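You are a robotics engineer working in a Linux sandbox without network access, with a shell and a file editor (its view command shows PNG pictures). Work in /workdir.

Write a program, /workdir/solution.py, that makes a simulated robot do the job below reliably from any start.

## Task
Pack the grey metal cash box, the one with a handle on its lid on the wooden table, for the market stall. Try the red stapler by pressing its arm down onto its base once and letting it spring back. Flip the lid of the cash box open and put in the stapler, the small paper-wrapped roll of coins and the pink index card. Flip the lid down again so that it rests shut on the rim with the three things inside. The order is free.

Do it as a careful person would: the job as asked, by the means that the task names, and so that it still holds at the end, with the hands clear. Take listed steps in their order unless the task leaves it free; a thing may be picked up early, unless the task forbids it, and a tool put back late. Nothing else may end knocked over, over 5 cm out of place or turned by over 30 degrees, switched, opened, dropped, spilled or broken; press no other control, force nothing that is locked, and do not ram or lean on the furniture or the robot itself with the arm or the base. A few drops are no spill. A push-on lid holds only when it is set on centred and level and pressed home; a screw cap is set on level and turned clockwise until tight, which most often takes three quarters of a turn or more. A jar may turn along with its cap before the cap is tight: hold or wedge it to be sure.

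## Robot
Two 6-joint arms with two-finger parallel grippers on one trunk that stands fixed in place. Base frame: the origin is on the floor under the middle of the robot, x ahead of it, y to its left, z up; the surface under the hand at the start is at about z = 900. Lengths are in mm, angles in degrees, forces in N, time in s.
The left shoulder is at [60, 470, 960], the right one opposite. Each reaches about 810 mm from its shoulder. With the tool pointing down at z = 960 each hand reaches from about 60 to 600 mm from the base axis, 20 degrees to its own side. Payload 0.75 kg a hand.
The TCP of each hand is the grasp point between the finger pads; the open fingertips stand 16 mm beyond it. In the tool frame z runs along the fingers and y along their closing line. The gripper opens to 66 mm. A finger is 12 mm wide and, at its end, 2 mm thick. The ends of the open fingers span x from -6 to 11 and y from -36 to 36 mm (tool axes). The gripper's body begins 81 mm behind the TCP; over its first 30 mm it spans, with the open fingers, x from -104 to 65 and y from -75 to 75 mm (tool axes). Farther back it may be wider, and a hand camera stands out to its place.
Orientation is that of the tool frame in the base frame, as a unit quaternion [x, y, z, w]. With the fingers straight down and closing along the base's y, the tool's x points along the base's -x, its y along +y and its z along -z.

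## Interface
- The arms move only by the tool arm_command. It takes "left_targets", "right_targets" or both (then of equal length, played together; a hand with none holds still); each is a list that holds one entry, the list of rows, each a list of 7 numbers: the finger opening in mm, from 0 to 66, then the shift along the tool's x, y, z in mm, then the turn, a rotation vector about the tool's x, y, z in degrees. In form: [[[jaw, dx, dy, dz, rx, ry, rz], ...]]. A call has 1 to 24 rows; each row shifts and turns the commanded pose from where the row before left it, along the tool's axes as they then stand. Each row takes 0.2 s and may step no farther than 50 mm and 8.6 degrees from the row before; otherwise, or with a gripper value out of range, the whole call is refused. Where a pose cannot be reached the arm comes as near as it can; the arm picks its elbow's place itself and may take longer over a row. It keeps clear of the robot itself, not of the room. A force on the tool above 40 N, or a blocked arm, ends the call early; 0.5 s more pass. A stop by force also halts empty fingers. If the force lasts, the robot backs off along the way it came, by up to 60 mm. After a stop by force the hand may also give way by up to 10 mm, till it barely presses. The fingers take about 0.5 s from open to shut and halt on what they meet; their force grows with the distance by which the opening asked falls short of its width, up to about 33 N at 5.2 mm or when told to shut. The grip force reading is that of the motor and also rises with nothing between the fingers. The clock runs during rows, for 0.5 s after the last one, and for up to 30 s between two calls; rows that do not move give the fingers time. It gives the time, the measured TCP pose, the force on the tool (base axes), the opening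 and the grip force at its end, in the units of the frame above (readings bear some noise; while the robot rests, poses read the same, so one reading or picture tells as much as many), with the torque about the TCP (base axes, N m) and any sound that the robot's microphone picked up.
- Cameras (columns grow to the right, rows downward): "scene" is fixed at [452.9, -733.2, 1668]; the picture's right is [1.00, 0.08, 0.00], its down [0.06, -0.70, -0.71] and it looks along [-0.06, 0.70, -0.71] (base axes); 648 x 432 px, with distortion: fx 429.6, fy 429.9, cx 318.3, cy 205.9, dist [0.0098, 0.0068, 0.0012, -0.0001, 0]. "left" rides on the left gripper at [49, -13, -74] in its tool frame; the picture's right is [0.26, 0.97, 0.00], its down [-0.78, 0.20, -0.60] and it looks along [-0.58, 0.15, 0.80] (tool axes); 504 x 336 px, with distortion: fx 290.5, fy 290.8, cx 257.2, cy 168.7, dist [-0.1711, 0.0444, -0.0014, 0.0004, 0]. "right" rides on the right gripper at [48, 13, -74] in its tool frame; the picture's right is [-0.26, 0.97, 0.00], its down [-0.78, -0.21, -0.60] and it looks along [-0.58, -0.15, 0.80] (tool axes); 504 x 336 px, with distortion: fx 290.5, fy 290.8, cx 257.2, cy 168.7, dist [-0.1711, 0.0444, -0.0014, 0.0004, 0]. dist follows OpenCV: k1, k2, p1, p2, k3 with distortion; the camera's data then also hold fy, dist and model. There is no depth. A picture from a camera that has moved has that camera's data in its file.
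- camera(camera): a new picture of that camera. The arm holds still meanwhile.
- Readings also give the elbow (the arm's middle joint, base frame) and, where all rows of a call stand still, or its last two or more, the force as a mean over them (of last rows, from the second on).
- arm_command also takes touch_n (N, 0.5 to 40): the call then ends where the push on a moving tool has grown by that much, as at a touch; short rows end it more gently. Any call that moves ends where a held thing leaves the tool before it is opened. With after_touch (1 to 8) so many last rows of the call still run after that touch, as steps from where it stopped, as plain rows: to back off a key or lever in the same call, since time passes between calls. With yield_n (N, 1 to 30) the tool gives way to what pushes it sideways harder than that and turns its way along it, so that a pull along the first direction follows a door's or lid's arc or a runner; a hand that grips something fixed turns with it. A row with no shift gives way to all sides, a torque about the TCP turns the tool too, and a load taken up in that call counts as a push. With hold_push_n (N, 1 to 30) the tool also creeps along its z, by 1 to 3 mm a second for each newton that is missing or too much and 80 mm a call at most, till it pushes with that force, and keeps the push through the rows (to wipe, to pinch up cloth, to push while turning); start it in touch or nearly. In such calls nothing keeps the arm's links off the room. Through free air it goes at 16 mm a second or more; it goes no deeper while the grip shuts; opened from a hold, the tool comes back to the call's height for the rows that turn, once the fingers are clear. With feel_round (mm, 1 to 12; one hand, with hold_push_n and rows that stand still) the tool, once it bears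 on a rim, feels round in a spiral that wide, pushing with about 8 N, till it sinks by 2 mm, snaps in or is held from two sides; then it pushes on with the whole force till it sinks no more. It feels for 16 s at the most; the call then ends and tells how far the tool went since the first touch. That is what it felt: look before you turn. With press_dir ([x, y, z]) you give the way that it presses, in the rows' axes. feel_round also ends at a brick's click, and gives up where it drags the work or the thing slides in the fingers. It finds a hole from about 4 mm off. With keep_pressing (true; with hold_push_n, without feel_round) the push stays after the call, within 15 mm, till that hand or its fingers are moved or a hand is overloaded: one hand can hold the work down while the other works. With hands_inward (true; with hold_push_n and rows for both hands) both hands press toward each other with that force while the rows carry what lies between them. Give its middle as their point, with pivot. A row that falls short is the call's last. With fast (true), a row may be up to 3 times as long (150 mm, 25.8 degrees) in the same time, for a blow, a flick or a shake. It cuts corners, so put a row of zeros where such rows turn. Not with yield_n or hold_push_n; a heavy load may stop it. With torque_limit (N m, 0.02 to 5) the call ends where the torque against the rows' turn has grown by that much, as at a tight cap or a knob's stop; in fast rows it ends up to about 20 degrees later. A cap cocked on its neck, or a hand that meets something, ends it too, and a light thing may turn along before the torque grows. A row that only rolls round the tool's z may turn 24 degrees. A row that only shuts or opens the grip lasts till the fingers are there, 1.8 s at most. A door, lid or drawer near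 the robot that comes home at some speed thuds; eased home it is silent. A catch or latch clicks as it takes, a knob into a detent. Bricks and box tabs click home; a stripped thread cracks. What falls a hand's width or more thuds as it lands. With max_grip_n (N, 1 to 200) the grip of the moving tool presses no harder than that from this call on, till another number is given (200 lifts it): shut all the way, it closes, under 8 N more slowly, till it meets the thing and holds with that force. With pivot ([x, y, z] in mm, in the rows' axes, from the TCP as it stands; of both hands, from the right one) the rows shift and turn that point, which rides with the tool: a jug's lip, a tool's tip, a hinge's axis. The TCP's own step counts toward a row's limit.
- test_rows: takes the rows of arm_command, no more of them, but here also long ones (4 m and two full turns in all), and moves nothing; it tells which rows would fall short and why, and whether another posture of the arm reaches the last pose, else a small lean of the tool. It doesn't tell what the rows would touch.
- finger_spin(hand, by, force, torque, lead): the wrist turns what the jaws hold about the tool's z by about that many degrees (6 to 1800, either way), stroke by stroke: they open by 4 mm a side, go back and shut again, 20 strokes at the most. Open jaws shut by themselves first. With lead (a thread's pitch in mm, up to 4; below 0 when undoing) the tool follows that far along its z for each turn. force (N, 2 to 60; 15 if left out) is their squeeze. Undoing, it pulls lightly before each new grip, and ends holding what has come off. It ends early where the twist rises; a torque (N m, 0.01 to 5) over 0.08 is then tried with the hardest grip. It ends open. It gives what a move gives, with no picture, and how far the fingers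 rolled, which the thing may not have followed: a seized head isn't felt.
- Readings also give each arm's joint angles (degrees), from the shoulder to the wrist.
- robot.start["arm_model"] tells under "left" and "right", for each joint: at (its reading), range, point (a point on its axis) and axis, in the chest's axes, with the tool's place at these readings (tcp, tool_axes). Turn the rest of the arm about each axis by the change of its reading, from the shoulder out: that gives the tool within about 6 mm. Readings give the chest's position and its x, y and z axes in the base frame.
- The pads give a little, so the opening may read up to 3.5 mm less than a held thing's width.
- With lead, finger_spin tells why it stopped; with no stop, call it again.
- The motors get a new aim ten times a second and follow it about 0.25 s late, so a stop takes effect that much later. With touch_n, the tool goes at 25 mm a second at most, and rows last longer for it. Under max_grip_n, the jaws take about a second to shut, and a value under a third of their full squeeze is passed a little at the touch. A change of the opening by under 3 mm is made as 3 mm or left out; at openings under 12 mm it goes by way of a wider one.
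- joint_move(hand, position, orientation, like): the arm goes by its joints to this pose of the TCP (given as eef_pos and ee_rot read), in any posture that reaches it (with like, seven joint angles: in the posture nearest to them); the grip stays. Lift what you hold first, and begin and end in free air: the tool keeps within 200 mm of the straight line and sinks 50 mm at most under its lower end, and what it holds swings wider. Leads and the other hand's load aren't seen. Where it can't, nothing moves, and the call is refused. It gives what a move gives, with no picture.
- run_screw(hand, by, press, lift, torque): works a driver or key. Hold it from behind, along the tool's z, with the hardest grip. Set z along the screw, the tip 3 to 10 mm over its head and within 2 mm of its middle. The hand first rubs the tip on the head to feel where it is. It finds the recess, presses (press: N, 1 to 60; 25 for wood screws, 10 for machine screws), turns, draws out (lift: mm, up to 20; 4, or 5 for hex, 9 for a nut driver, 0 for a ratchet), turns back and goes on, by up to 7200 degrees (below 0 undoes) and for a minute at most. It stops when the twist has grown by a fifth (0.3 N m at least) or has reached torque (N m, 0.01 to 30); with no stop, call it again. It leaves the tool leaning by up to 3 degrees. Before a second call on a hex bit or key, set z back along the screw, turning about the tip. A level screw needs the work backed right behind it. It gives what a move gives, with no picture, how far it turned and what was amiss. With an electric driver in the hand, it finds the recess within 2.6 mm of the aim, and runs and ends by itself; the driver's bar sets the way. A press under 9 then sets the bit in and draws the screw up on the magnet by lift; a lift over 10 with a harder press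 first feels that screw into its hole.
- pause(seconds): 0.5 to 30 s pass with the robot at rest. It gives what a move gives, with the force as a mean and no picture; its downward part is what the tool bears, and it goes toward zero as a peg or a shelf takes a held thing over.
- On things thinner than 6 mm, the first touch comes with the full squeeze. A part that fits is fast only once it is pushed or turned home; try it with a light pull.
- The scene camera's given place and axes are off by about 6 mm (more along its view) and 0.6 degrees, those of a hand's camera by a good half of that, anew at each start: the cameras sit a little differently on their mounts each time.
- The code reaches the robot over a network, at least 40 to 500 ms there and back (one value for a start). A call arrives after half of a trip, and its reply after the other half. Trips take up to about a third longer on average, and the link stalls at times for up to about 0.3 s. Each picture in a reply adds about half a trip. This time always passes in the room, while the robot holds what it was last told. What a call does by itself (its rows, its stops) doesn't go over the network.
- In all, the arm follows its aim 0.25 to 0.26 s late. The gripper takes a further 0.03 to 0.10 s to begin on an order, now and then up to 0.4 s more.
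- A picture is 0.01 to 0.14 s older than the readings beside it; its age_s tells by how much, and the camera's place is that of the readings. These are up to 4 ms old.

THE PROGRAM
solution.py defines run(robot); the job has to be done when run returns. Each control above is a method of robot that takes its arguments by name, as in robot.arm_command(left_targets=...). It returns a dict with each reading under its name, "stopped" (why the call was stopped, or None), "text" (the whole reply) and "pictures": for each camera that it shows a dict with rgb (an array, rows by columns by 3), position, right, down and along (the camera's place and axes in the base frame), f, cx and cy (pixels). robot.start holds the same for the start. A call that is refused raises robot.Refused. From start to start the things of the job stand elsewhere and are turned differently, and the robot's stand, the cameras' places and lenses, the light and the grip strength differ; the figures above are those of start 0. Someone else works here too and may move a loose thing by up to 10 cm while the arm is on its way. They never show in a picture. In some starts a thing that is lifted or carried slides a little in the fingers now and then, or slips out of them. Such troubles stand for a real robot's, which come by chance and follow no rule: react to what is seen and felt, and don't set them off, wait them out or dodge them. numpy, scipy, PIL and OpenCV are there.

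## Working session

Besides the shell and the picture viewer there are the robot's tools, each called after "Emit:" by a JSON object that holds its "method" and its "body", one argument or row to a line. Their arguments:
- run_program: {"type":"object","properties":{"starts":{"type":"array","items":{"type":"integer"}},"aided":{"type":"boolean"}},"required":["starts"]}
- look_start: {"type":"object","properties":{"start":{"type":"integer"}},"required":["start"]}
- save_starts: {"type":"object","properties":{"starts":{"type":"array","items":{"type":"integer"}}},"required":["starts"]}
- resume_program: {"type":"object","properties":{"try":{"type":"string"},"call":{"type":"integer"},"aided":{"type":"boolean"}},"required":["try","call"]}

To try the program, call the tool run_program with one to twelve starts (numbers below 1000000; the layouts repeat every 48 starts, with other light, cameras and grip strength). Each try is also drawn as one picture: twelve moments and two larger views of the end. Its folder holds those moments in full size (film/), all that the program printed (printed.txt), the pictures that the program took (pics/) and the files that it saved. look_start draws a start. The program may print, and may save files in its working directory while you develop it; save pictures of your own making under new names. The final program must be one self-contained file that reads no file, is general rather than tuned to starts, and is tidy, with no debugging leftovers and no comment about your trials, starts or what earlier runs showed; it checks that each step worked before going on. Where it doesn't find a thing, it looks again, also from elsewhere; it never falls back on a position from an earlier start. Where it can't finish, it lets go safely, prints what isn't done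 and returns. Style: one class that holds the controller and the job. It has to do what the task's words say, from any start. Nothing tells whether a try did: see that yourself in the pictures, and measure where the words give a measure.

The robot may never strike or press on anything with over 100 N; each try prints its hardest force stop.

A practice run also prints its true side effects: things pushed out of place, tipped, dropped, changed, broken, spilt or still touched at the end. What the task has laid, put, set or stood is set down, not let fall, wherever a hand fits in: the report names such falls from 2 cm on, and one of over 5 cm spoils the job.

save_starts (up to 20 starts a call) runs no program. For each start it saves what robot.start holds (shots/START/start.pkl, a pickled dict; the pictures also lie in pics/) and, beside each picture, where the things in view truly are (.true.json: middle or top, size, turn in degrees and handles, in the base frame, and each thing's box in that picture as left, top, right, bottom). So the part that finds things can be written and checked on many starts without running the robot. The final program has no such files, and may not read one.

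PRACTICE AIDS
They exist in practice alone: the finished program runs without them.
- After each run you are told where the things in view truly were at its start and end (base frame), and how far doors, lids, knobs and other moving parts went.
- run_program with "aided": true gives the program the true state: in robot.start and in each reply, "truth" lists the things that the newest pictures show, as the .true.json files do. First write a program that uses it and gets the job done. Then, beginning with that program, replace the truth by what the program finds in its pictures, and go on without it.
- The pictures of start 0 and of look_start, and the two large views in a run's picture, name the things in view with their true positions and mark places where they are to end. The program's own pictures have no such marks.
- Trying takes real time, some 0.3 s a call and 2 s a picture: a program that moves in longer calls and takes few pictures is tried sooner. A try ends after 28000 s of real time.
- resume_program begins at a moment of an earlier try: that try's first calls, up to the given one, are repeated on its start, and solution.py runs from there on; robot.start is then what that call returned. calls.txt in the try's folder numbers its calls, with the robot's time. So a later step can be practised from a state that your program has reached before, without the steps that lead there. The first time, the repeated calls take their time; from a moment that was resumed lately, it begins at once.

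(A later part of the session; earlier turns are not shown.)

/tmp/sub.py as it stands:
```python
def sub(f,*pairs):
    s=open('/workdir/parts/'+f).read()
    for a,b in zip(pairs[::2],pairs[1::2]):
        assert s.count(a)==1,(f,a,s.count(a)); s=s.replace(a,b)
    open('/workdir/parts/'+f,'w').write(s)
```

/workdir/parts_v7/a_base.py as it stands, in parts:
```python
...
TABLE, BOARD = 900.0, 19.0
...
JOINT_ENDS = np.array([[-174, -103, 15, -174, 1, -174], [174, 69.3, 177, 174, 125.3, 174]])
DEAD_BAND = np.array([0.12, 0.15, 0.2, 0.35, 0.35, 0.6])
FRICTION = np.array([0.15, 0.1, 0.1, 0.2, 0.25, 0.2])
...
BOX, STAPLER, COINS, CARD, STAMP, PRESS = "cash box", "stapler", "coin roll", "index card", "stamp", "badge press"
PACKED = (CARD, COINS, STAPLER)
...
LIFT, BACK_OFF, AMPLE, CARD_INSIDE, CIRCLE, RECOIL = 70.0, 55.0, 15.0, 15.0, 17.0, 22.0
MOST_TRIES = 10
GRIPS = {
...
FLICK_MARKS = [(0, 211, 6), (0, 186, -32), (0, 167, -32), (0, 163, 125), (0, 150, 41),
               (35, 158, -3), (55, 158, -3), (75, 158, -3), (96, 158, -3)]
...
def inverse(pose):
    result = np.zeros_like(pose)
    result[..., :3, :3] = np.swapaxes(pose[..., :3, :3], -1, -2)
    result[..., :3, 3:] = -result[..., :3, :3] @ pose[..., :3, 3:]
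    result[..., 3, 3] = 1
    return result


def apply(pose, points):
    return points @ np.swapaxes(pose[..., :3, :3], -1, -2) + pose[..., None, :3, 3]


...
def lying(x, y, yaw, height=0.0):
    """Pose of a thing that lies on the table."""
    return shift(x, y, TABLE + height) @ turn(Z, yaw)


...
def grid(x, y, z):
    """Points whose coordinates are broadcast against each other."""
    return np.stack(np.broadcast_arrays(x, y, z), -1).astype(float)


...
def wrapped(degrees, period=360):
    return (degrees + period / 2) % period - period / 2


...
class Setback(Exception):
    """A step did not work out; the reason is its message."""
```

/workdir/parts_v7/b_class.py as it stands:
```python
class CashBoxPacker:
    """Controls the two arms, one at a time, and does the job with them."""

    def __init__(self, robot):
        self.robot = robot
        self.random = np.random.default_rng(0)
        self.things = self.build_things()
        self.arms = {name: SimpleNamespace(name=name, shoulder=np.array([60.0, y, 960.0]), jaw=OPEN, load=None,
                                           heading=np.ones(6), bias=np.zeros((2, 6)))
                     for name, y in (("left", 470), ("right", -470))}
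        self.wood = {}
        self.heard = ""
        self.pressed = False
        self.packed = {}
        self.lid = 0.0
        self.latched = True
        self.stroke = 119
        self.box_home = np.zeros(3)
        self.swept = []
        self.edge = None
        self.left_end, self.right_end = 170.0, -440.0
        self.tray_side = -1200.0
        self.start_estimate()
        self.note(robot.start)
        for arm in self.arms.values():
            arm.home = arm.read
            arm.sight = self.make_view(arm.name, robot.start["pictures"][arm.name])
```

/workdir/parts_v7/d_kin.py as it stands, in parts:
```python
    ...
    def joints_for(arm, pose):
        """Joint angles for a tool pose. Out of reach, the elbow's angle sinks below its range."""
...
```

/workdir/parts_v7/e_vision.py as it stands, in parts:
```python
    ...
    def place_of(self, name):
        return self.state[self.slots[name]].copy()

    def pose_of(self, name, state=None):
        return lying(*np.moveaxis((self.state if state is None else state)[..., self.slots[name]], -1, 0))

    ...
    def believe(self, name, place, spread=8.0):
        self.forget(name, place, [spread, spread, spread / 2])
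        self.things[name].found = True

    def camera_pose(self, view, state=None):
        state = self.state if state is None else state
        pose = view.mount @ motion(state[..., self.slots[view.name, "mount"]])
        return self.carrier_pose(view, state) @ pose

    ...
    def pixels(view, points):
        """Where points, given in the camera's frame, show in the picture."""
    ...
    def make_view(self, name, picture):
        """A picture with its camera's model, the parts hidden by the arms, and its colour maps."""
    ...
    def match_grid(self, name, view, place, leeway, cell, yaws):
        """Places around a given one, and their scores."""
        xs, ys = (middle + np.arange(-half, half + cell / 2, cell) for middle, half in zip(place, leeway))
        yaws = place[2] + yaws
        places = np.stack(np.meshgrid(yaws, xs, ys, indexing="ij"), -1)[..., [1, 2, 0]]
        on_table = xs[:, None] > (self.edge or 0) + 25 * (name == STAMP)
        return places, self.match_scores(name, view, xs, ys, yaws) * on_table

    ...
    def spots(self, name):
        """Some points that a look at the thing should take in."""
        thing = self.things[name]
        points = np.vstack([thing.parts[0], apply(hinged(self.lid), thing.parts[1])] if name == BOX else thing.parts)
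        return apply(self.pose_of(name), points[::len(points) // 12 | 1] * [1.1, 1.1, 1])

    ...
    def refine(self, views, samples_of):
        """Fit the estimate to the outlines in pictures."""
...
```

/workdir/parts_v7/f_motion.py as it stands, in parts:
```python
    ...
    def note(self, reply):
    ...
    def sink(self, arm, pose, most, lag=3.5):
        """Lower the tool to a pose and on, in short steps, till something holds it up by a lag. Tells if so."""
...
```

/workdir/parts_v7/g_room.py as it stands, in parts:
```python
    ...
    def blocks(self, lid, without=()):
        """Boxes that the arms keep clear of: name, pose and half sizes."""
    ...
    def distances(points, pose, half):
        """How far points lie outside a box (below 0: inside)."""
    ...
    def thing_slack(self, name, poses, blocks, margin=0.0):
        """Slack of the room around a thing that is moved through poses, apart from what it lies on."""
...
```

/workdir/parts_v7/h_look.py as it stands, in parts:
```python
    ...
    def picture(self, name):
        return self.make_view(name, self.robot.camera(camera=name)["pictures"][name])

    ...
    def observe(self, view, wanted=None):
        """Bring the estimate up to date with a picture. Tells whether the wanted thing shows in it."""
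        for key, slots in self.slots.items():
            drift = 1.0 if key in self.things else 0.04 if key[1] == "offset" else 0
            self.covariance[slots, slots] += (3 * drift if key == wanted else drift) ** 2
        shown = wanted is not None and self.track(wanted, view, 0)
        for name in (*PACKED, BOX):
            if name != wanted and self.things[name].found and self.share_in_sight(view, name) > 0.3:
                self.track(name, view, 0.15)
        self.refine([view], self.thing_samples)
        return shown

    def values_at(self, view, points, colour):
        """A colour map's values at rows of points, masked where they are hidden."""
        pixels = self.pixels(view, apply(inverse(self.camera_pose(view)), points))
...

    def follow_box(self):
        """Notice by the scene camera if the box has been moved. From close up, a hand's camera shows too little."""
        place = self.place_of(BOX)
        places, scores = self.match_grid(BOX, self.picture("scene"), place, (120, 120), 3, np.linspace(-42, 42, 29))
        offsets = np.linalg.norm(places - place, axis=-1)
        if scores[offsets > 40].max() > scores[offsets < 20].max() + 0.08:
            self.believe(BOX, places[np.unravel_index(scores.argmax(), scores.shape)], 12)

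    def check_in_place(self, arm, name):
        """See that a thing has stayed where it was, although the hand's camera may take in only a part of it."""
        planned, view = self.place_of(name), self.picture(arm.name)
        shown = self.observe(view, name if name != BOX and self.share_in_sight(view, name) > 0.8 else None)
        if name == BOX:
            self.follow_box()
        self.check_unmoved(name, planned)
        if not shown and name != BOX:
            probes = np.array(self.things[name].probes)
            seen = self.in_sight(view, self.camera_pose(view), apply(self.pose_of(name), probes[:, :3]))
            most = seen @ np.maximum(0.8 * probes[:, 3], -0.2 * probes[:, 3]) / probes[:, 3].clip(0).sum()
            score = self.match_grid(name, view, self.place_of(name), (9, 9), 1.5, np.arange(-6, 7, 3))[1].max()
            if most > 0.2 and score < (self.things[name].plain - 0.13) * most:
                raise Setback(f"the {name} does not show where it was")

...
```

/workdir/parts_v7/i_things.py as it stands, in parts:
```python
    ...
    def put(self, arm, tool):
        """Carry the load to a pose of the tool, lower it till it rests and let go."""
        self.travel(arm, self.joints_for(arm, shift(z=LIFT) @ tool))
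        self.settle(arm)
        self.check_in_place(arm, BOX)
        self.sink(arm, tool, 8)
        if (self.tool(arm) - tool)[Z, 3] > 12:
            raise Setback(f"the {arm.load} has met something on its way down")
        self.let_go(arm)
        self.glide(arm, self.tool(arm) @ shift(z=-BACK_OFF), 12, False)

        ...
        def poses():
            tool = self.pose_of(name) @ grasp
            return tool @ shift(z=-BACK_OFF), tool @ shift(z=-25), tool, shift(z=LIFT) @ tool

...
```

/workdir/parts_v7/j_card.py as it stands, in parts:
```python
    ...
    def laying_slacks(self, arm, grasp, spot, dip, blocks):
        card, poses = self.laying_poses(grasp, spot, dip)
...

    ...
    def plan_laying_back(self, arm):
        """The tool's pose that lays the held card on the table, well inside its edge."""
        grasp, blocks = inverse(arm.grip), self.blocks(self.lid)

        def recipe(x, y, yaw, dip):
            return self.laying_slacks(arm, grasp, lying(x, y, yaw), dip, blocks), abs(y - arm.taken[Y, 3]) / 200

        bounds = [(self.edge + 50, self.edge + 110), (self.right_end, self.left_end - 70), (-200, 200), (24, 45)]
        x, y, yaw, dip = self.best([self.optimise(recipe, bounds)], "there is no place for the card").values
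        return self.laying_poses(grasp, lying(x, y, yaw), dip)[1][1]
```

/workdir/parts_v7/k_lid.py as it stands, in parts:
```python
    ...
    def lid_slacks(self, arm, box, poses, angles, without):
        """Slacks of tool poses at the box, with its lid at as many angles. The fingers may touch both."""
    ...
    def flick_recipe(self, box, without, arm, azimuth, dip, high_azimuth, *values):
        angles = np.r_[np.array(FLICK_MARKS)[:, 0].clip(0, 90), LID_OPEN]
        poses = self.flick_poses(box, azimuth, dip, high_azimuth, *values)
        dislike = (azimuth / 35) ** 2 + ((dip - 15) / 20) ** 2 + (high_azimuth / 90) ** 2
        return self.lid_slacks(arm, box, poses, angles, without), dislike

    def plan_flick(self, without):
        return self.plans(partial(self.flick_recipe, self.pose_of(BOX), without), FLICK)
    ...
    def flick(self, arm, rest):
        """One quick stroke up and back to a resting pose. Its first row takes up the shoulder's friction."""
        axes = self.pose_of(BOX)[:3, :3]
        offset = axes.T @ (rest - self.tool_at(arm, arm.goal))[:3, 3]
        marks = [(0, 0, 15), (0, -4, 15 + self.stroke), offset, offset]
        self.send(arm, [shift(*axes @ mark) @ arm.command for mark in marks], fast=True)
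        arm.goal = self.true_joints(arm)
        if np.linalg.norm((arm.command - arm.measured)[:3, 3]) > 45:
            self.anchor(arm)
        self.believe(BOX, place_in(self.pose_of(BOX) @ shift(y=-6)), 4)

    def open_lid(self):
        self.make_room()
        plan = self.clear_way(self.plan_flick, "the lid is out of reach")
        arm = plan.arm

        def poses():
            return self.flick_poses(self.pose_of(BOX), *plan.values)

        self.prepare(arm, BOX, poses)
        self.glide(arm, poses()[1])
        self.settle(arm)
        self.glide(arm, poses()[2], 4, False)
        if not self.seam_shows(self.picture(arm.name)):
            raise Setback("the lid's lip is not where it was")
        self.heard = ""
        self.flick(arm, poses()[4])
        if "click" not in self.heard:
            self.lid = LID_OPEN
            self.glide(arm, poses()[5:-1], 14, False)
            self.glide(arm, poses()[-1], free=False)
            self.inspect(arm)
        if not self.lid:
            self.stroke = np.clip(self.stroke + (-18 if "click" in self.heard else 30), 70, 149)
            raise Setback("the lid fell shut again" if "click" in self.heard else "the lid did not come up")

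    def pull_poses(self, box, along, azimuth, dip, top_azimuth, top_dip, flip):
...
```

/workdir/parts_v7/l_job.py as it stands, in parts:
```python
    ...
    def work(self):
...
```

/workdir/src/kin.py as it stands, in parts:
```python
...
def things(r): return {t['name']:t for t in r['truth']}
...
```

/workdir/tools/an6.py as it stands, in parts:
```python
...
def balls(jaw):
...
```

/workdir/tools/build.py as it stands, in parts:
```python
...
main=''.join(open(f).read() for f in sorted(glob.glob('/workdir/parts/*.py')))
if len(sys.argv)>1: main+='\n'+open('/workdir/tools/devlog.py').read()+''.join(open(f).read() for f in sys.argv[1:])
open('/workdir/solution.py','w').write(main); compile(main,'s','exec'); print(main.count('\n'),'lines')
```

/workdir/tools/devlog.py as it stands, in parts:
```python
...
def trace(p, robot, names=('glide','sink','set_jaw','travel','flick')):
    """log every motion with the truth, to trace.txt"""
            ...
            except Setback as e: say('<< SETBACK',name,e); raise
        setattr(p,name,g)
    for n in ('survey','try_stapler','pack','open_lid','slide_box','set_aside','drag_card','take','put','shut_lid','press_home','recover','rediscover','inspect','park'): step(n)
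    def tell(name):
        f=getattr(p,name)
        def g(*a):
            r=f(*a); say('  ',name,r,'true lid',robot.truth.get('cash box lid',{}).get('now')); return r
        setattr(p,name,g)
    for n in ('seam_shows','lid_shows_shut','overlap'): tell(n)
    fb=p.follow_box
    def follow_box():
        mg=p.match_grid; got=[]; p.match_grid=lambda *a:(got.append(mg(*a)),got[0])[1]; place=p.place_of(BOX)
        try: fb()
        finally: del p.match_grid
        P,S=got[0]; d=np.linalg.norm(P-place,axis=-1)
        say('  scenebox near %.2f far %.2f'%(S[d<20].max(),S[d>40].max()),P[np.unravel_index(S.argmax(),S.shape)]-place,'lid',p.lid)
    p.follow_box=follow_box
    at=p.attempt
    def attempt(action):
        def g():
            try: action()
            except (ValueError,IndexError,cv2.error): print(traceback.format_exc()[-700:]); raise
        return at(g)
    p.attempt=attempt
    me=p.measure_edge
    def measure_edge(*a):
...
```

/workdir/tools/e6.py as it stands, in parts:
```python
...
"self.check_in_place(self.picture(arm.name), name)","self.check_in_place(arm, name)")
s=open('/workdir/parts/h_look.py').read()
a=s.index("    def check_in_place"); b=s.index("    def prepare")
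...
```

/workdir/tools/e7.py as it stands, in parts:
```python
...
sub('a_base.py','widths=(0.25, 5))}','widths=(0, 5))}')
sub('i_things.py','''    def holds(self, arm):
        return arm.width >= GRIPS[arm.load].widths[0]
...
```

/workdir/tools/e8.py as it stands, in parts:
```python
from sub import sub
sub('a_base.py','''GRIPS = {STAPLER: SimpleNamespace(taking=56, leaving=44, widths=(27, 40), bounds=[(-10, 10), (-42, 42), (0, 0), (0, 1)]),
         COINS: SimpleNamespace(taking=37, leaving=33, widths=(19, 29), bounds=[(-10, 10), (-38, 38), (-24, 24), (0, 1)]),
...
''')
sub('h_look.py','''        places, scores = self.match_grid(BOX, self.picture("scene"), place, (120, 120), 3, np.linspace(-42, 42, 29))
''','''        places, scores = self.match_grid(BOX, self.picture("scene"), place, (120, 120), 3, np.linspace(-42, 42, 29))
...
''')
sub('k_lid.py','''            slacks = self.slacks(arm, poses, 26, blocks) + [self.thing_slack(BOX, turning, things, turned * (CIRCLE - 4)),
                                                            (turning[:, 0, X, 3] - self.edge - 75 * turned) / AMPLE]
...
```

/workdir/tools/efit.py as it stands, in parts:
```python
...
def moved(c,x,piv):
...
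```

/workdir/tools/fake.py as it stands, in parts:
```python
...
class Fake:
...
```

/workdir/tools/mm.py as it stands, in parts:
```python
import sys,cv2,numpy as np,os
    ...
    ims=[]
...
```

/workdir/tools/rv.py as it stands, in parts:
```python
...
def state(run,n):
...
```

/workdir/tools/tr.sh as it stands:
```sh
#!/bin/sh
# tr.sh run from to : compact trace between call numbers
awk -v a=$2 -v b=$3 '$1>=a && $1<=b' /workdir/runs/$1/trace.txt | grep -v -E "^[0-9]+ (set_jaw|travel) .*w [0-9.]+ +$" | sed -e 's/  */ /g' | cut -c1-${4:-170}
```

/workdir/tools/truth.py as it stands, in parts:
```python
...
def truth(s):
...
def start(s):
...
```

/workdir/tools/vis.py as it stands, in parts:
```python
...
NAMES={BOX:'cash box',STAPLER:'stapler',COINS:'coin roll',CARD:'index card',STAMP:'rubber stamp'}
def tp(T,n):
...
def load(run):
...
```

```bash
cd /workdir/tools; grep -n ">>\|<<" ../runs/044_start102/trace.txt | cut -c1-90 | head -40; sh tr.sh 044_start102 132 175 190 | grep -v "lid_shows\|>> inspect"
```

```text
1:2 >> survey t=1 cpu=0 real=2
14:15 >> try_stapler t=27 cpu=6 real=44
32:34 >> open_lid t=63 cpu=8 real=93
33:34 >> set_aside stapler  [562. -75. 176.] t=63 cpu=11 real=97
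34:34 >> take  stapler  t=63 cpu=13 real=99
47:50 >> put   t=87 cpu=14 real=133
74:80 >> inspect  t=139 cpu=18 real=225
79:82 >> pack index card t=142 cpu=18 real=231
80:82 >> drag_card   t=142 cpu=20 real=233
95:100 >> drag_card   t=177 cpu=22 real=283
109:115 >> take  index card  t=199 cpu=24 real=317
122:130 >> put   t=232 cpu=27 real=365
126:135 << SETBACK put the cash box has been moved
127:135 << SETBACK pack the cash box has been moved
128:135 >> recover t=240 cpu=29 real=383
129:135 >> put   t=240 cpu=29 real=383
143:150 >> inspect t=265 cpu=30 real=430
148:153 >> pack index card t=272 cpu=31 real=441
149:153 >> drag_card   t=272 cpu=34 real=444
158:160 << SETBACK drag_card stopped in row 3 (right hand): the force on the tool passed i
159:160 << SETBACK pack stopped in row 3 (right hand): the force on the tool passed its li
160:160 >> recover t=287 cpu=36 real=467
163:162 >> inspect t=290 cpu=36 real=473
168:165 >> pack index card t=294 cpu=37 real=481
169:165 >> drag_card   t=294 cpu=38 real=482
178:174 << SETBACK drag_card stopped in row 4 (right hand): the force on the tool passed i
179:174 << SETBACK pack stopped in row 4 (right hand): the force on the tool passed its li
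180:174 >> recover t=309 cpu=40 real=504
183:176 >> inspect t=312 cpu=40 real=511
188:179 >> pack index card t=316 cpu=40 real=518
189:179 << SETBACK pack the card cannot be slid to a good place
190:179 >> recover t=316 cpu=43 real=521
193:180 >> inspect t=321 cpu=43 real=526
198:182 >> pack index card t=324 cpu=44 real=531
199:182 << SETBACK pack the card cannot be slid to a good place
200:182 >> recover t=324 cpu=46 real=534
203:183 >> inspect t=329 cpu=46 real=539
208:185 >> pack index card t=331 cpu=47 real=544
209:185 << SETBACK pack the card cannot be slid to a good place
210:185 >> recover t=331 cpu=50 real=546
134 see r None False cash[-0.7 -5.8 -2. ] lid 105.0
135 scenebox near 0.22 far 0.31 [-24. 30. 0.] lid 105.0
135 << SETBACK put the cash box has been moved
135 << SETBACK pack the cash box has been moved
135 >> recover t=240 cpu=29 real=383
135 >> put t=240 cpu=29 real=383
136 travel r [ 343 -63 1025] e [-1 0 -2] F [ 1 -6 2] el70 w 1.1 inde[402,-85,1000,178,22] 
139 see r None False cash[-29.1 13.2 2.2] lid 105.0
140 scenebox near 0.31 far 0.35 [ 30. -21. -3.] lid 105.0
141 glide r [343 -63 977] e [-1 0 5] F [0 3 9] el75 w 2.1 inde[406,-85,962,178,11] 
143 glide r [343 -63 961] e [0 0 3] F [-2 6 10] el76 w 4.0 inde[408,-86,956,177,4] 
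144 glide r [343 -63 958] e [0 0 3] F [-2 3 10] el76 w 4.4 inde[408,-86,955,177,4] 
145 glide r [343 -63 956] e [0 0 4] F [-1 4 10] el76 w 4.8 inde[408,-86,955,177,5] 
146 glide r [344 -63 953] e [0 0 4] F [-4 4 10] el76 w 5.2 inde[408,-86,954,177,6] 
146 sink r [344 -63 953] e [0 0 4] F [-4 4 10] el76 w 5.2 
147 set_jaw r [343 -65 944] e [-1 -2 -6] F [-2 -1 4] el76 w 13.2 inde[407,-86,949,177,11] 
148 glide r [299 -41 961] e [ 0 0 -6] F [ 0 -19 0] el70 w 13.2 inde[397,-84,932,176,31] 
150 glide r [267 -25 972] e [ 0 -1 -6] F [ 1 -20 0] el64 w 29.4 
153 see r cash box True cash[-0.3 -3.2 -1.1] lid 105.0
153 >> pack index card t=272 cpu=31 real=441
153 >> drag_card t=272 cpu=34 real=444
155 see r index card True inde[ 7.9 -3.8 -2.1] cash[-0.3 -3.3 -1. ] lid 105.0
158 see r None False cash[-0.1 -3.5 -1. ] lid 105.0
159 set_jaw r [412 -87 964] e [ 0 0 -1] F [ 9 12 -2] el65 w 0.0 inde[396,-84,932,176,31] 
160 glide r [408 -83 955] e [0 0 0] F [-4 -1 4] el68 w 0.0 cash[566,-53,927,-4,0] inde[398,-80,930,178,29] stopped in row 3 (right hand): the force on the tool passed 
160 sink r [408 -83 955] e [0 0 0] F [-4 -1 4] el68 w 0.0 stopped in row 3 (right hand): the force on the tool passed 
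160 << SETBACK drag_card stopped in row 3 (right hand): the force on the tool passed its limit at 62 N (the readings are from after the stop); the commanded pose is now the measured one
160 << SETBACK pack stopped in row 3 (right hand): the force on the tool passed its limit at 62 N (the readings are from after the stop); the commanded pose is now the measured one
160 >> recover t=287 cpu=36 real=467
161 set_jaw r [410 -86 960] e [ 2 -3 5] F [-7 -7 -4] el67 w 16.0 inde[399,-86,932,176,30] 
162 glide r [ 408 -88 1014] e [ 5 -2 15] F [ 1 0 -7] el59 w 16.0 inde[399,-86,931,176,30] 
165 see r cash box True cash[-0.4 -4.3 -1.1] lid 105.0
165 >> pack index card t=294 cpu=37 real=481
165 >> drag_card t=294 cpu=38 real=482
167 see r index card True inde[6.5 0.9 2.5] cash[-0.3 -4. -1.1] lid 105.0
172 see r None False cash[-0.2 -3.8 -0.9] lid 105.0
173 set_jaw r [411 -87 961] e [-1 -2 -4] F [1 0 3] el67 w 0.0 inde[398,-86,931,176,30] 
174 glide r [407 -81 956] e [0 0 0] F [-4 -3 -3] el68 w 0.0 cash[570,-51,927,-4,0] inde[399,-77,930,177,29] stopped in row 4 (right hand): the force on the tool passed 
174 sink r [407 -81 956] e [0 0 0] F [-4 -3 -3] el68 w 0.0 stopped in row 4 (right hand): the force on the tool passed 
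174 << SETBACK drag_card stopped in row 4 (right hand): the force on the tool passed its limit at 58 N (the readings are from after the stop); the commanded pose is now the measured one
174 << SETBACK pack stopped in row 4 (right hand): the force on the tool passed its limit at 58 N (the readings are from after the stop); the commanded pose is now the measured one
174 >> recover t=309 cpu=40 real=504
175 set_jaw r [408 -81 956] e [ 1 -1 1] F [5 7 2] el68 w 16.0 inde[402,-85,931,176,30] 
```

```bash
cd /workdir/tools; cat rv.py; grep -H scenebox ../runs/044*/trace.txt | sed -e 's/trace.txt//' -e 's/..\/runs\///' | awk '{print $4-$6, $0}' | sort -n | head -8 | sed 's/  */ /g'; cat > t_same.py <<'E'
"""likeness of consecutive scene pictures around the box, against the true move"""
from vis import *
import os,re
def likeness(p,first,second):
    mask=np.zeros_like(first.hidden)
    cv2.fillConvexPoly(mask,cv2.convexHull(p.pixels(first,apply(inverse(p.camera_pose(first)),p.spots(BOX))).astype(np.int32)),1.0)
    full=mask.sum()
    clear=(mask>0)&(cv2.dilate(first.hidden+second.hidden,np.ones((9,9),np.uint8))<0.1)
    a,b=(np.tanh(np.array(np.gradient(cv2.GaussianBlur(v.maps['light'],(0,0),1.2)))[:,clear]/0.05) for v in(first,second))
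    return (a*b).sum()/np.sqrt((a*a).sum()*(b*b).sum()+1),clear.sum()/full
rows=[]
for run in sorted(r for r in os.listdir('/workdir/runs') if r[:3] in sys.argv[1].split(',')):
    log=pickle.load(open(f'/workdir/runs/{run}/log.pkl','rb'))
    p=CashBoxPacker(SimpleNamespace(start=log[0][2])); T={}; last=None
    states=sorted((int(f[6:-4]),f) for f in os.listdir(f'/workdir/runs/{run}') if f.startswith('state_'))
    p.state=pickle.load(open(f'/workdir/runs/{run}/{states[0][1]}','rb'))[0]['state']
    for i,(n,k,r) in enumerate(log):
        T.update({t['name']:t for t in r.get('truth',[])})
        if n!='camera': p.note(r); continue
        if k['camera']!='scene': continue
        v=p.make_view('scene',r['pictures']['scene']); now=(tp(T,BOX),105. if T['cash box lid']['now']>50 else 0.)
        if last and last[1][1]==now[1]:
            p.state[p.slots[BOX]]=last[1][0]; p.lid=now[1]; d=wrapped(now[0]-last[1][0])
            rows.append((*likeness(p,last[0],v),np.hypot(*d[:2]),d[2],now[1],run[:3]+'_'+run[9:],last[2],i))
        last=(v,now,i)
rows.sort()
still=[r for r in rows if r[2]<3 and abs(r[3])<2]; moved=[r for r in rows if r not in still]
print(len(still),'still',np.percentile([r[0] for r in still],[0,5,20,50])*100)
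for r in still[:10]: print('%.2f seen %.2f move %.0f %.0f lid %.0f %s %d %d'%r)
print(len(moved),'moved')
for r in moved[-14:]: print('%.2f seen %.2f move %.0f %.0f lid %.0f %s %d %d'%r)
E
OMP_NUM_THREADS=1 python3 t_same.py 042,044
```

```text
"""views from a run folder's pics, with a saved state"""
from vis import *
import json,os
def state(run,n):
    p=CashBoxPacker.__new__(CashBoxPacker); keep,truth=pickle.load(open(f'/workdir/runs/{run}/state_{n}.pkl','rb')); vars(p).update(keep); return p,truth
def pic(run,name):
    d=json.load(open(f'/workdir/runs/{run}/pics/{name}.json')); d['rgb']=cv2.imread(f'/workdir/runs/{run}/pics/{name}.png')[...,::-1].copy(); return d
def view_of(p,run,name,jaw=66):
    d=pic(run,name); h=name[4:]
    if h!='scene':
        arm=p.arms[h]; pose=shift(*d['position']); pose[:3,:3]=Rotation.from_matrix(np.column_stack([d['right'],d['down'],d['along']])).as_matrix()
        arm.measured=pose@inverse(arm.sight.mount); arm.read=p.joints_for(arm,arm.measured); arm.width=jaw
    return p.make_view(h,d)
def dots(im,px,col=(0,255,0)):
    for u in px.reshape(-1,2): cv2.circle(im,tuple(np.round(u*16).astype(int).tolist()),16,col,-1,cv2.LINE_AA,4)
def bgr(view): return view.rgb[...,::-1].clip(0,255).astype(np.uint8).copy()
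-0.61 044_start106/:155 scenebox near 0.16 far 0.77 [-105. 57. 3.] lid 105.0
-0.26 044_start107/:41 scenebox near 0.44 far 0.70 [ 18. -63. 0.] lid 0.0
-0.09 044_start102/:135 scenebox near 0.22 far 0.31 [-24. 30. 0.] lid 105.0
-0.09 044_start106/:151 scenebox near 0.12 far 0.21 [105. -60. -3.] lid 105.0
-0.04 044_start102/:140 scenebox near 0.31 far 0.35 [ 30. -21. -3.] lid 105.0
-0.03 044_start105/:175 scenebox near 0.46 far 0.49 [ 30. -24. -3.] lid 105.0
-0.03 044_start106/:225 scenebox near 0.19 far 0.22 [120. -60. -3.] lid 105.0
-0.02 044_start105/:202 scenebox near 0.42 far 0.44 [ 30. -24. -3.] lid 105.0
97 still [64.4 78.5 84.4 92.7]
0.64 seen 0.52 move 0 0 lid 105 042_95 186 204
0.67 seen 0.54 move 0 0 lid 105 042_83 196 212
0.70 seen 0.55 move 0 0 lid 105 042_94 199 220
0.75 seen 0.55 move 0 0 lid 105 042_88 192 211
0.78 seen 0.69 move 0 0 lid 0 044_105 69 87
0.79 seen 0.42 move 0 0 lid 105 042_89 223 251
0.79 seen 0.30 move 0 0 lid 105 044_104 216 241
0.79 seen 0.59 move 0 0 lid 105 042_83 169 196
0.80 seen 0.77 move 0 0 lid 105 042_94 161 199
0.80 seen 0.53 move 0 0 lid 105 042_83 139 169
20 moved
0.09 seen 0.28 move 45 -25 lid 0 044_101 107 132
0.11 seen 0.56 move 40 52 lid 0 042_95 52 74
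0.20 seen 0.43 move 55 -73 lid 0 042_85 98 121
0.34 seen 0.99 move 5 0 lid 0 044_107 73 94
0.35 seen 0.98 move 5 1 lid 0 044_107 152 172
0.38 seen 0.99 move 9 0 lid 105 044_102 140 210
0.49 seen 0.98 move 4 0 lid 0 044_107 133 152
0.54 seen 0.98 move 3 0 lid 0 044_107 114 133
0.58 seen 0.99 move 3 0 lid 0 044_107 94 114
0.58 seen 0.99 move 4 1 lid 0 044_107 51 73
0.64 seen 0.94 move 6 0 lid 0 044_104 115 134
0.79 seen 0.77 move 4 0 lid 0 042_86 69 90
0.81 seen 0.99 move 4 0 lid 0 042_93 71 88
0.82 seen 0.94 move 3 1 lid 0 044_104 134 149
```

```bash
cd /workdir/tools; cat t_put.py | head -30; OMP_NUM_THREADS=1 python3 t_put.py 041,042,044 | sed 's/  */ /g' | grep -i inde | cut -c1-150
```

```text
"""box check in the pictures taken just before a put, a flick, a pull or a handle grip"""
from replay import *
rng=np.random.default_rng(0); R=[]; ims=[]
runs=sorted(r for r in os.listdir('/workdir/runs') if r[:3] in sys.argv[1].split(','))[int(sys.argv[2])::2]
def sc(p,v):
    P,S=p.match_grid(BOX,v,p.place_of(BOX),(129,129),3,np.linspace(-48,48,31)); o=P-p.place_of(BOX); d=np.hypot(o[...,0],o[...,1])
    return S[(d<9)&(abs(o[...,2])<5)].max(),S[d>25].max()
for run in runs:
    steps=[(int(l.split()[0]),l.split()[2]) for l in open(f'/workdir/runs/{run}/trace.txt') if '>>' in l]
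    for m in moments(run):
        st=[s for c,s in steps if c<m['call']][-1]
        if m['wanted'] or st not in('put','open_lid','shut_lid','slide_box'): continue
        T=m['truth']; p,v=revive(m); q=(inverse(p.pose_of(BOX))@p.tool(p.arms[m['name']]))[:3,3]
        if st=='put' and not (abs(q[:2])<[125,84]).all(): continue
        if st in('open_lid','slide_box'): st='handle' if abs(q[1])<60 else 'flick'
        if st=='put': st+=' '+p.arms[m['name']].load
        e=abs(err(p.place_of(BOX),T,BOX)).max(); key=run[:3]+'_'+run[9:],m['call'],st
        R.append((*key,'same' if e<14 else 'real',p.share_in_sight(v,BOX),*sc(p,v))); s0=p.state.copy()
        for k in range(3*int(e<14)):
            a=rng.uniform(0,6.28); d=rng.uniform(45,90); p.state=s0.copy(); p.state[p.slots[BOX]]+=[d*np.cos(a),d*np.sin(a),rng.uniform(-15,15)]
            R.append((*key,'moved',p.share_in_sight(v,BOX),*sc(p,v)))
pickle.dump(R,open('/tmp/jump%s.pkl'%sys.argv[2],'wb'))Traceback (most recent call last):
  File "/workdir/tools/t_put.py", line 4, in <module>
    runs=sorted(r for r in os.listdir('/workdir/runs') if r[:3] in sys.argv[1].split(','))[int(sys.argv[2])::2]
                                                                                               ~~~~~~~~^^^
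IndexError: list index out of range
```

```bash
cd /workdir/tools; cat > t_fall.py <<'E'
"""per release: how far the thing's middle is above where it ends, its tilt, the jaw and the force"""
from vis import *
import os,re
out={n:[] for n in PACKED}
for run in sorted(r for r in os.listdir('/workdir/runs') if r[:3] in sys.argv[1].split(',')):
    log=pickle.load(open(f'/workdir/runs/{run}/log.pkl','rb')); L=open(f'/workdir/runs/{run}/trace.txt').read().split('\n')
    TT=[]; T={}; name=None; step=''
    for n,k,r in log: T={**T,**{t['name']:t for t in r.get('truth',[])}}; TT.append(T)
    for l in L:
        if '>>' in l:
            step=l.split()[2]
            if step=='take': name=next(n for n in PACKED if n in l)
        if step=='put' and re.match(r'\d+ set_jaw',l):
            c=int(l.split()[0]); hand={'l':'left','r':'right'}[l.split()[2]]; a,b=TT[c-1][NAMES[name]],TT[min(c+2,len(TT)-1)][NAMES[name]]
            out[name].append((a['centre'][2]-b['centre'][2],a.get('tilt',0),b.get('tilt',0),log[c-1][2][hand+'_grip_width'],log[c-1][2][hand+'_ft_force'][2],run[:3]+'_'+run[9:],c))
for n in PACKED:
    print(n,len(out[n]),np.percentile([o[0] for o in out[n]],[0,25,50,75,100]))
    for o in sorted(out[n])[::-1][:12 if n==CARD else 4]: print('  fall %.0f tilt %.0f>%.0f w %.1f F %.0f %s %d'%o)
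E
OMP_NUM_THREADS=1 python3 t_fall.py 041,042,044
```

```text
Traceback (most recent call last):
  File "/workdir/tools/t_fall.py", line 15, in <module>
    out[name].append((a['centre'][2]-b['centre'][2],a.get('tilt',0),b.get('tilt',0),log[c-1][2][hand+'_grip_width'],log[c-1][2][hand+'_ft_force'][2],run[:3]+'_'+run[9:],c))
                                                                                    ~~~~~~~~~~~^^^^^^^^^^^^^^^^^^^^
KeyError: 'right_grip_width'
```

```bash
cd /workdir/tools; sed -i "s/if step=='put' and re.match(r'\\\\d+ set_jaw',l):/if step=='put' and re.match(r'\\\\d+ set_jaw',l) and not (step:=''):/" t_fall.py; grep -n "step=='put'" t_fall.py; OMP_NUM_THREADS=1 python3 t_fall.py 041,042,044
```

```text
13:        if step=='put' and re.match(r'\d+ set_jaw',l) and not (step:=''):
index card 31 [ 3. 27. 29. 30. 34.]
  fall 34 tilt 26>0 w 1.1 F 6 041_77 128
  fall 33 tilt 28>0 w 1.2 F 7 044_104 222
  fall 32 tilt 33>0 w 1.3 F 8 041_78 153
  fall 32 tilt 27>0 w 1.4 F 5 044_105 182
  fall 31 tilt 33>0 w 1.1 F 7 041_74 260
  fall 31 tilt 29>0 w 1.4 F 8 042_83 146
  fall 31 tilt 29>0 w 1.2 F 6 042_93 164
  fall 30 tilt 31>0 w 1.1 F 7 041_68 156
  fall 30 tilt 31>0 w 1.0 F 7 041_69 148
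  fall 30 tilt 27>0 w 1.1 F 6 041_79 185
  fall 30 tilt 26>0 w 1.2 F 6 042_89 231
  fall 29 tilt 41>0 w 1.4 F 7 041_80 133
coin roll 40 [0. 0. 0. 1. 2.]
  fall 2 tilt 47>62 w 23.3 F 12 042_82 218
  fall 2 tilt 11>0 w 24.2 F 16 044_104 84
  fall 2 tilt 11>0 w 23.2 F 11 042_94 167
  fall 2 tilt 7>0 w 25.2 F 13 042_89 258
stapler 61 [-1.  0.  0.  0.  4.]
  fall 4 tilt 14>1 w 30.8 F 20 041_64 190
  fall 2 tilt 6>0 w 30.6 F 14 044_105 77
  fall 1 tilt 2>2 w 31.9 F 8 044_96 266
  fall 1 tilt 2>0 w 32.6 F 17 044_105 239
```

```bash
cd /workdir/tools; cat > e9.py <<'E'
from sub import sub
s=open('/workdir/parts/h_look.py').read()
a=s.index('    def follow_box(self):'); b=s.index('    def check_in_place(')
s=s[:a]+'''    def likeness(self, first, second):
        """How well the lines of the box agree in two pictures of the scene camera: 1 if fully, about 0 if not at all."""
        corners = self.pixels(first, apply(inverse(self.camera_pose(first)), self.spots(BOX))).astype(np.int32)
        inside = cv2.fillConvexPoly(np.zeros_like(first.hidden), cv2.convexHull(corners), 1.0) > 0
        inside &= cv2.dilate(first.hidden + second.hidden, np.ones((9, 9), np.uint8)) < 0.1
        slopes = np.array([np.gradient(cv2.GaussianBlur(view.maps["light"], (0, 0), 1.2)) for view in (first, second)])
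        slopes = np.tanh(slopes[..., inside] / 0.05).reshape(2, 2 * inside.sum())
        products = slopes @ slopes.T + 30
        return products[0, 1] / np.sqrt(products[0, 0] * products[1, 1])

    def follow_box(self):
        """Notice by the scene camera if the box has been moved. From close up, a hand's camera shows too little."""
        before, self.scene = self.scene, self.picture("scene")
        if self.likeness(before, self.scene) < 0.42:
            places, scores = self.match_grid(BOX, self.scene, self.place_of(BOX), (99, 99), 3, np.linspace(-36, 36, 25))
            self.believe(BOX, places[np.unravel_index(scores.argmax(), scores.shape)], 15)
            raise Setback("the cash box has been moved")

'''+s[b:]
open('/workdir/parts/h_look.py','w').write(s)
sub('h_look.py','''        self.refine([view], self.thing_samples)
        return shown
''','''        self.refine([view], self.thing_samples)
        if shown and wanted == BOX:
            self.scene = self.picture("scene")
        return shown
''')
sub('b_class.py','''        self.stroke = 119
''','''        self.stroke, self.lean = 119, 4
''','''            arm.sight = self.make_view(arm.name, robot.start["pictures"][arm.name])
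''','''            arm.sight = self.make_view(arm.name, robot.start["pictures"][arm.name])
        self.scene = self.make_view("scene", robot.start["pictures"]["scene"])
''')
sub('k_lid.py','(0, -4, 15 + self.stroke)','(0, -self.lean, 15 + self.stroke)',
'''        return self.lid_slacks(arm, box, poses, angles, without), dislike

    def plan_flick''','''        low, high = np.moveaxis(self.joints_for(arm, poses[..., 2:4, :, :]), -2, 0)
        steps = abs(high - low).max(-1) * self.stroke / (FLICK_MARKS[3][2] - FLICK_MARKS[2][2])
        return self.lid_slacks(arm, box, poses, angles, without) + [(JOINT_STEP - steps) / 8], dislike

    def plan_flick''',
'''        if not self.lid:
            self.stroke = np.clip(self.stroke + (-18 if "click" in self.heard else 30), 70, 149)
            raise Setback("the lid fell shut again" if "click" in self.heard else "the lid did not come up")
''','''        if not self.lid and "click" in self.heard:
            self.stroke, self.lean = max(self.stroke - 18, 70), min(self.lean + 4, 12)
            raise Setback("the lid fell shut again")
        if not self.lid:
            self.stroke = min(self.stroke + 30, 149)
            raise Setback("the lid did not come up")
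''')
sub('a_base.py','''DEAD_BAND =''','''JOINT_STEP = 36.0
DEAD_BAND =''','MOST_TRIES = 10','MOST_TRIES = 12')
sub('i_things.py','''        self.sink(arm, tool, 8)
''','''        self.sink(arm, tool, 14)
''')
sub('j_card.py','''        """The tool's pose that lays the held card on the table, well inside its edge."""''','''        """The tool's pose that lays the held card on the table, well inside its edge and away from the box."""''',
'''            return self.laying_slacks(arm, grasp, lying(x, y, yaw), dip, blocks), abs(y - arm.taken[Y, 3]) / 200
''','''            room = self.distances(grid(x, y, TABLE), self.pose_of(BOX), (125, 84, 80))
            dislike = abs(y - arm.taken[Y, 3]) / 200 + np.maximum(150 - room, 0) / 50
            return self.laying_slacks(arm, grasp, lying(x, y, yaw), dip, blocks), dislike
''')
s=open('devlog.py').read()
a=s.index('    fb=p.follow_box'); b=s.index('    at=p.attempt')
s=s[:a]+s[b:]; s=s.replace("'overlap')","'overlap','likeness')").replace('LIMIT=7','LIMIT=12')
open('devlog.py','w').write(s)
E
python3 e9.py; cd ..; python3 tools/build.py exp/full.py; python3 -c "print((149**2+12**2)**.5, 3*49.9)"; sh tools/allchain.sh $(seq 24 47) | sh tools/short.sh | cut -c1-200
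```

```text
2107 lines
149.4824404403407 149.7
24 44s ASIDE(stap) stage:l1.4 <<there is no other place for the stapler.>> ASIDE(stap) stage:l4.4 stand:l3.7 pack:r0.7 pack:l3.4 MOVE(-6,-34,2)
25 36s ASIDE(stap) stage:l1.3 stage:r0.6 ASIDE(coin) stage:r0.0 MOVE(-60,-2,-71) pack:r0.1 pack:r0.1 MOVE(53,-11,73)
26 33s turn:r2.7 ASIDE(stap) stage:l2.8 ASIDE(coin) stage:r0.1 MOVE(-67,-4,-16) turn:r2.9 pack:r1.0 pack:r0.3 MOVE(56,11,14) turn:r2.7
27 35s turn:r2.9 ASIDE(stap) stage:l0.2 stage:r0.6 MOVE(-62,-18,-16) turn:r3.1 pack:r0.3 pack:r0.2 MOVE(34,22,11) turn:r2.9
28 37s ASIDE(stap) stage:l0.4 stage:r1.1 ASIDE(coin) stage:r0.3 pack:r0.5 pack:r0.3
29 27s ASIDE(stap) stage:l0.9 [attempt>pack>pack_thing] <<the open lid was in the way of the coin roll.>> ASIDE(coin) <<there is no other place for the coin roll.>>
30 28s ASIDE(coin) stage:r0.0 MOVE(15,-40,56) pack:r0.3 pack:r0.8 MOVE(-26,51,-51)
31 32s ASIDE(stap) stage:r0.1 ASIDE(coin) stage:r0.0 MOVE(-38,-5,-69) pack:r0.1 pack:r0.0 MOVE(44,-3,64)
32 25s ASIDE(stap) stage:l0.4 pack:r0.6 pack:r0.5
33 22s pack:r1.6 pack:r0.7
34 22s pack:r0.8 pack:r0.4
35 24s ASIDE(stap) stage:l0.9 pack:r0.5 pack:r0.4
36 27s MOVE(19,-11,-52) pack:r0.2 pack:l0.4 MOVE(-43,19,51)
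37 31s ASIDE(stap) stage:r0.8 MOVE(-47,-6,-71) pack:r0.2 pack:r0.1 MOVE(73,1,71)
38 25s ASIDE(stap) stage:l0.3 pack:r0.9 pack:r0.3
39 58s ASIDE(stap) stage:l0.0 <<there is no other place for the stapler.>> ASIDE(stap) stage:l4.1 ASIDE(coin) stage:r5.9 stage:l6.3 ASIDE(stap) stage:l0.5 pack:l2.5 pack:l0.5 pull:l1.5
40 21s stand:l2.6 pack:r0.2 pack:l2.5
41 43s ASIDE(stap) stage:l0.0 stage:r0.7 ASIDE(coin) stage:r0.1 MOVE(-46,7,-68) pack:r0.1 pack:r0.1 MOVE(45,-6,66)
42 32s ASIDE(stap) stage:l0.2 ASIDE(coin) stage:r1.4 pack:r4.7 pack:l1.4
43 25s pack:r0.3 pack:r0.9 MOVE(-30,0,-6)
44 49s ASIDE(stap) stage:l0.4 <<there is no other place for the stapler.>> ASIDE(stap) stage:r0.8 ASIDE(coin) stage:r0.2 MOVE(-47,2,-21) pack:r0.4 pack:r0.2 MOVE(32,4,25)
45 32s ASIDE(stap) stage:l0.3 MOVE(-55,-17,-15) pack:r0.4 pack:r0.3 MOVE(39,-6,14)
46 22s MOVE(-53,-42,47) stand:l5.2 pack:r0.4 pack:l5.2 MOVE(56,45,-40)
47 24s MOVE(-43,-27,47) pack:r0.0 pack:r0.1 MOVE(50,46,-41)
```

```bash
cd /workdir/tools; cat plib.py | head -20; cat > chain2.py <<'E'
# whole job, kinematic, with a person who moves a thing; arguments layout:seed
from chain import *
import builtins,os
class Dry2(Dry):
    def check_in_place(p,arm,name):
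        if name!=p.victim or p.person.random()<(0.6 if name==BOX else 0.45): return
        p.victim=None; place=p.place_of(name)
        for _ in range(200):
            a=p.person.uniform(0,6.28); d=p.person.uniform(45,100); new=place+[d*np.cos(a),d*np.sin(a),p.person.uniform(-30,30)*(0.5 if name==BOX else 1)]
            others=[b for b in p.blocks(p.lid,[name]) if b[0]!='shelves']+([] if name==BOX else [('solid',p.pose_of(BOX),(125,84,50))])
            others=[('card',*b[1:]) if b[0]==CARD else b for b in others]
            c=apply(lying(*new),p.things[name].balls[:,:3])
            if p.thing_slack(name,lying(*new)[None],others)>0.4 and c[:,0].min()>p.edge+(15 if name==BOX else -5 if name==CARD else 10) and c[:,1].max()<p.left_end+10:
                p.believe(name,new); p.ev.append('PERSON(%s,%d,%d,%d)'%(name[:4],*(new-place))); raise Setback('moved')
    def steps_left(p):
        if p.keep: pickle.dump({k:v for k,v in vars(p).items() if k!='swept'},open('/tmp/ch_%s_%d.pkl'%(p.tag,p.n),'wb')); p.ev.append('#%d'%p.n); p.n+=1
        return super().steps_left() if time.time()-p.t0<p.limit else p.ev.append('TIMEOUT') or []
def revive(tag,n):
    p=Dry2.__new__(Dry2); vars(p).update(pickle.load(open('/tmp/ch_%s_%d.pkl'%(tag,n),'rb'))); p.swept=[]; p.keep=False; p.ev=[]; return p
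if __name__=='__main__':
    for tag in sys.argv[1:]:
        s,seed=map(int,tag.split(':')); t=time.time(); p=Dry2(Fake(s)); p.s=s; p.ev=[]; p.tray=23; p.t0=t; p.limit=200
        p.random=np.random.default_rng(seed); p.person=np.random.default_rng([s,seed]); p.victim=[None,STAPLER,COINS,CARD,BOX][(s+seed)%5 if seed else 0]
        p.keep=bool(os.environ.get('KEEP')); p.tag=tag; p.n=0
        pr=builtins.print; builtins.print=lambda *a,**k:p.ev.append('<<'+(a[0] if 'Not done' in a[0] else a[0].split(': ')[-1])+'>>')
        try: p.work()
        finally: builtins.print=pr
        print(tag,'%ds'%(time.time()-t),' '.join(e for e in p.ev if e!='<<moved.>>'),flush=True)
E
cat > many.sh <<'E'
#!/bin/bash
# many.sh out seed... : all layouts
cd /workdir; export OMP_NUM_THREADS=1; out=$1; shift
for seed in "$@"; do for s in $(seq 0 47); do echo $s:$seed; done; done | xargs -P2 -n1 timeout 400 python3 tools/chain2.py > $out 2>&1
echo "runs $(grep -c '^[0-9]' $out), with setbacks $(grep -c '<<' $out), failed $(grep -c 'Not done\|TIMEOUT' $out)"
E
bash many.sh /tmp/m1.txt 1 2
```

```text
from vis import *
def packer(s):
    p=CashBoxPacker(SimpleNamespace(start=start(s))); T=truth(s)
    for n in p.things: p.believe(n,tp(T,n))
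    p.edge=edge_of(s); p.left_end=p.place_of(CARD)[1]+70
    p.tray_side=p.spots(BOX)[:,1].max()+12
    return p
def show(plans):
    try: plans=plans()
    except Setback as e: return '%-9s'%'  xxx'
    return ' '.join('%4.1f'%q.cost if q.slack>=0 else '  - ' for q in plans)
def why(p,planner):
    """prints, for each optimisation in a planner, the tight slacks and the nearest blocks"""
    opt=p.optimise
    def o(recipe,bounds,count=500):
        q=opt(recipe,bounds,count); g=p.gaps; notes=[]
        def gaps(arm,joints,jaw,blocks,touch=None,**k):
            J=joints.reshape(-1,6); bad=np.minimum(J-JOINT_LOW,JOINT_HIGH-J)
            if bad.min()<4: i,j=np.unravel_index(bad.argmin(),bad.shape); notes.append('%s joint%d pose%d %.0f'%(arm.name[0],j,i,J[i,j]))
            for b in blocks:
Still running in the background as job /tmp/bash_jobs.1000/36dd7f501123 (pid 8269).
```

```bash
cat /tmp/bash_jobs.1000/36dd7f501123/rc; wc -l /tmp/m1.txt; grep -E 'Not done|TIMEOUT|<<' /tmp/m1.txt | cut -c1-260 | head -60
```

```text
72 /tmp/m1.txt
5:1 112s press:l0.5 PERSON(stap,63,24,0) press:l1.1 stand:r0.6 turn:r3.0 lid:r0.2 ASIDE(stap) put:r0.2 <<there is no other place for the stapler.>> stand:r0.6 turn:r3.0 lid:r0.1 ASIDE(stap) put:r0.2 <<there is no other place for the stapler.>> stand:r0.6 turn:cat: /tmp/bash_jobs.1000/36dd7f501123/rc: No such file or directory
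```

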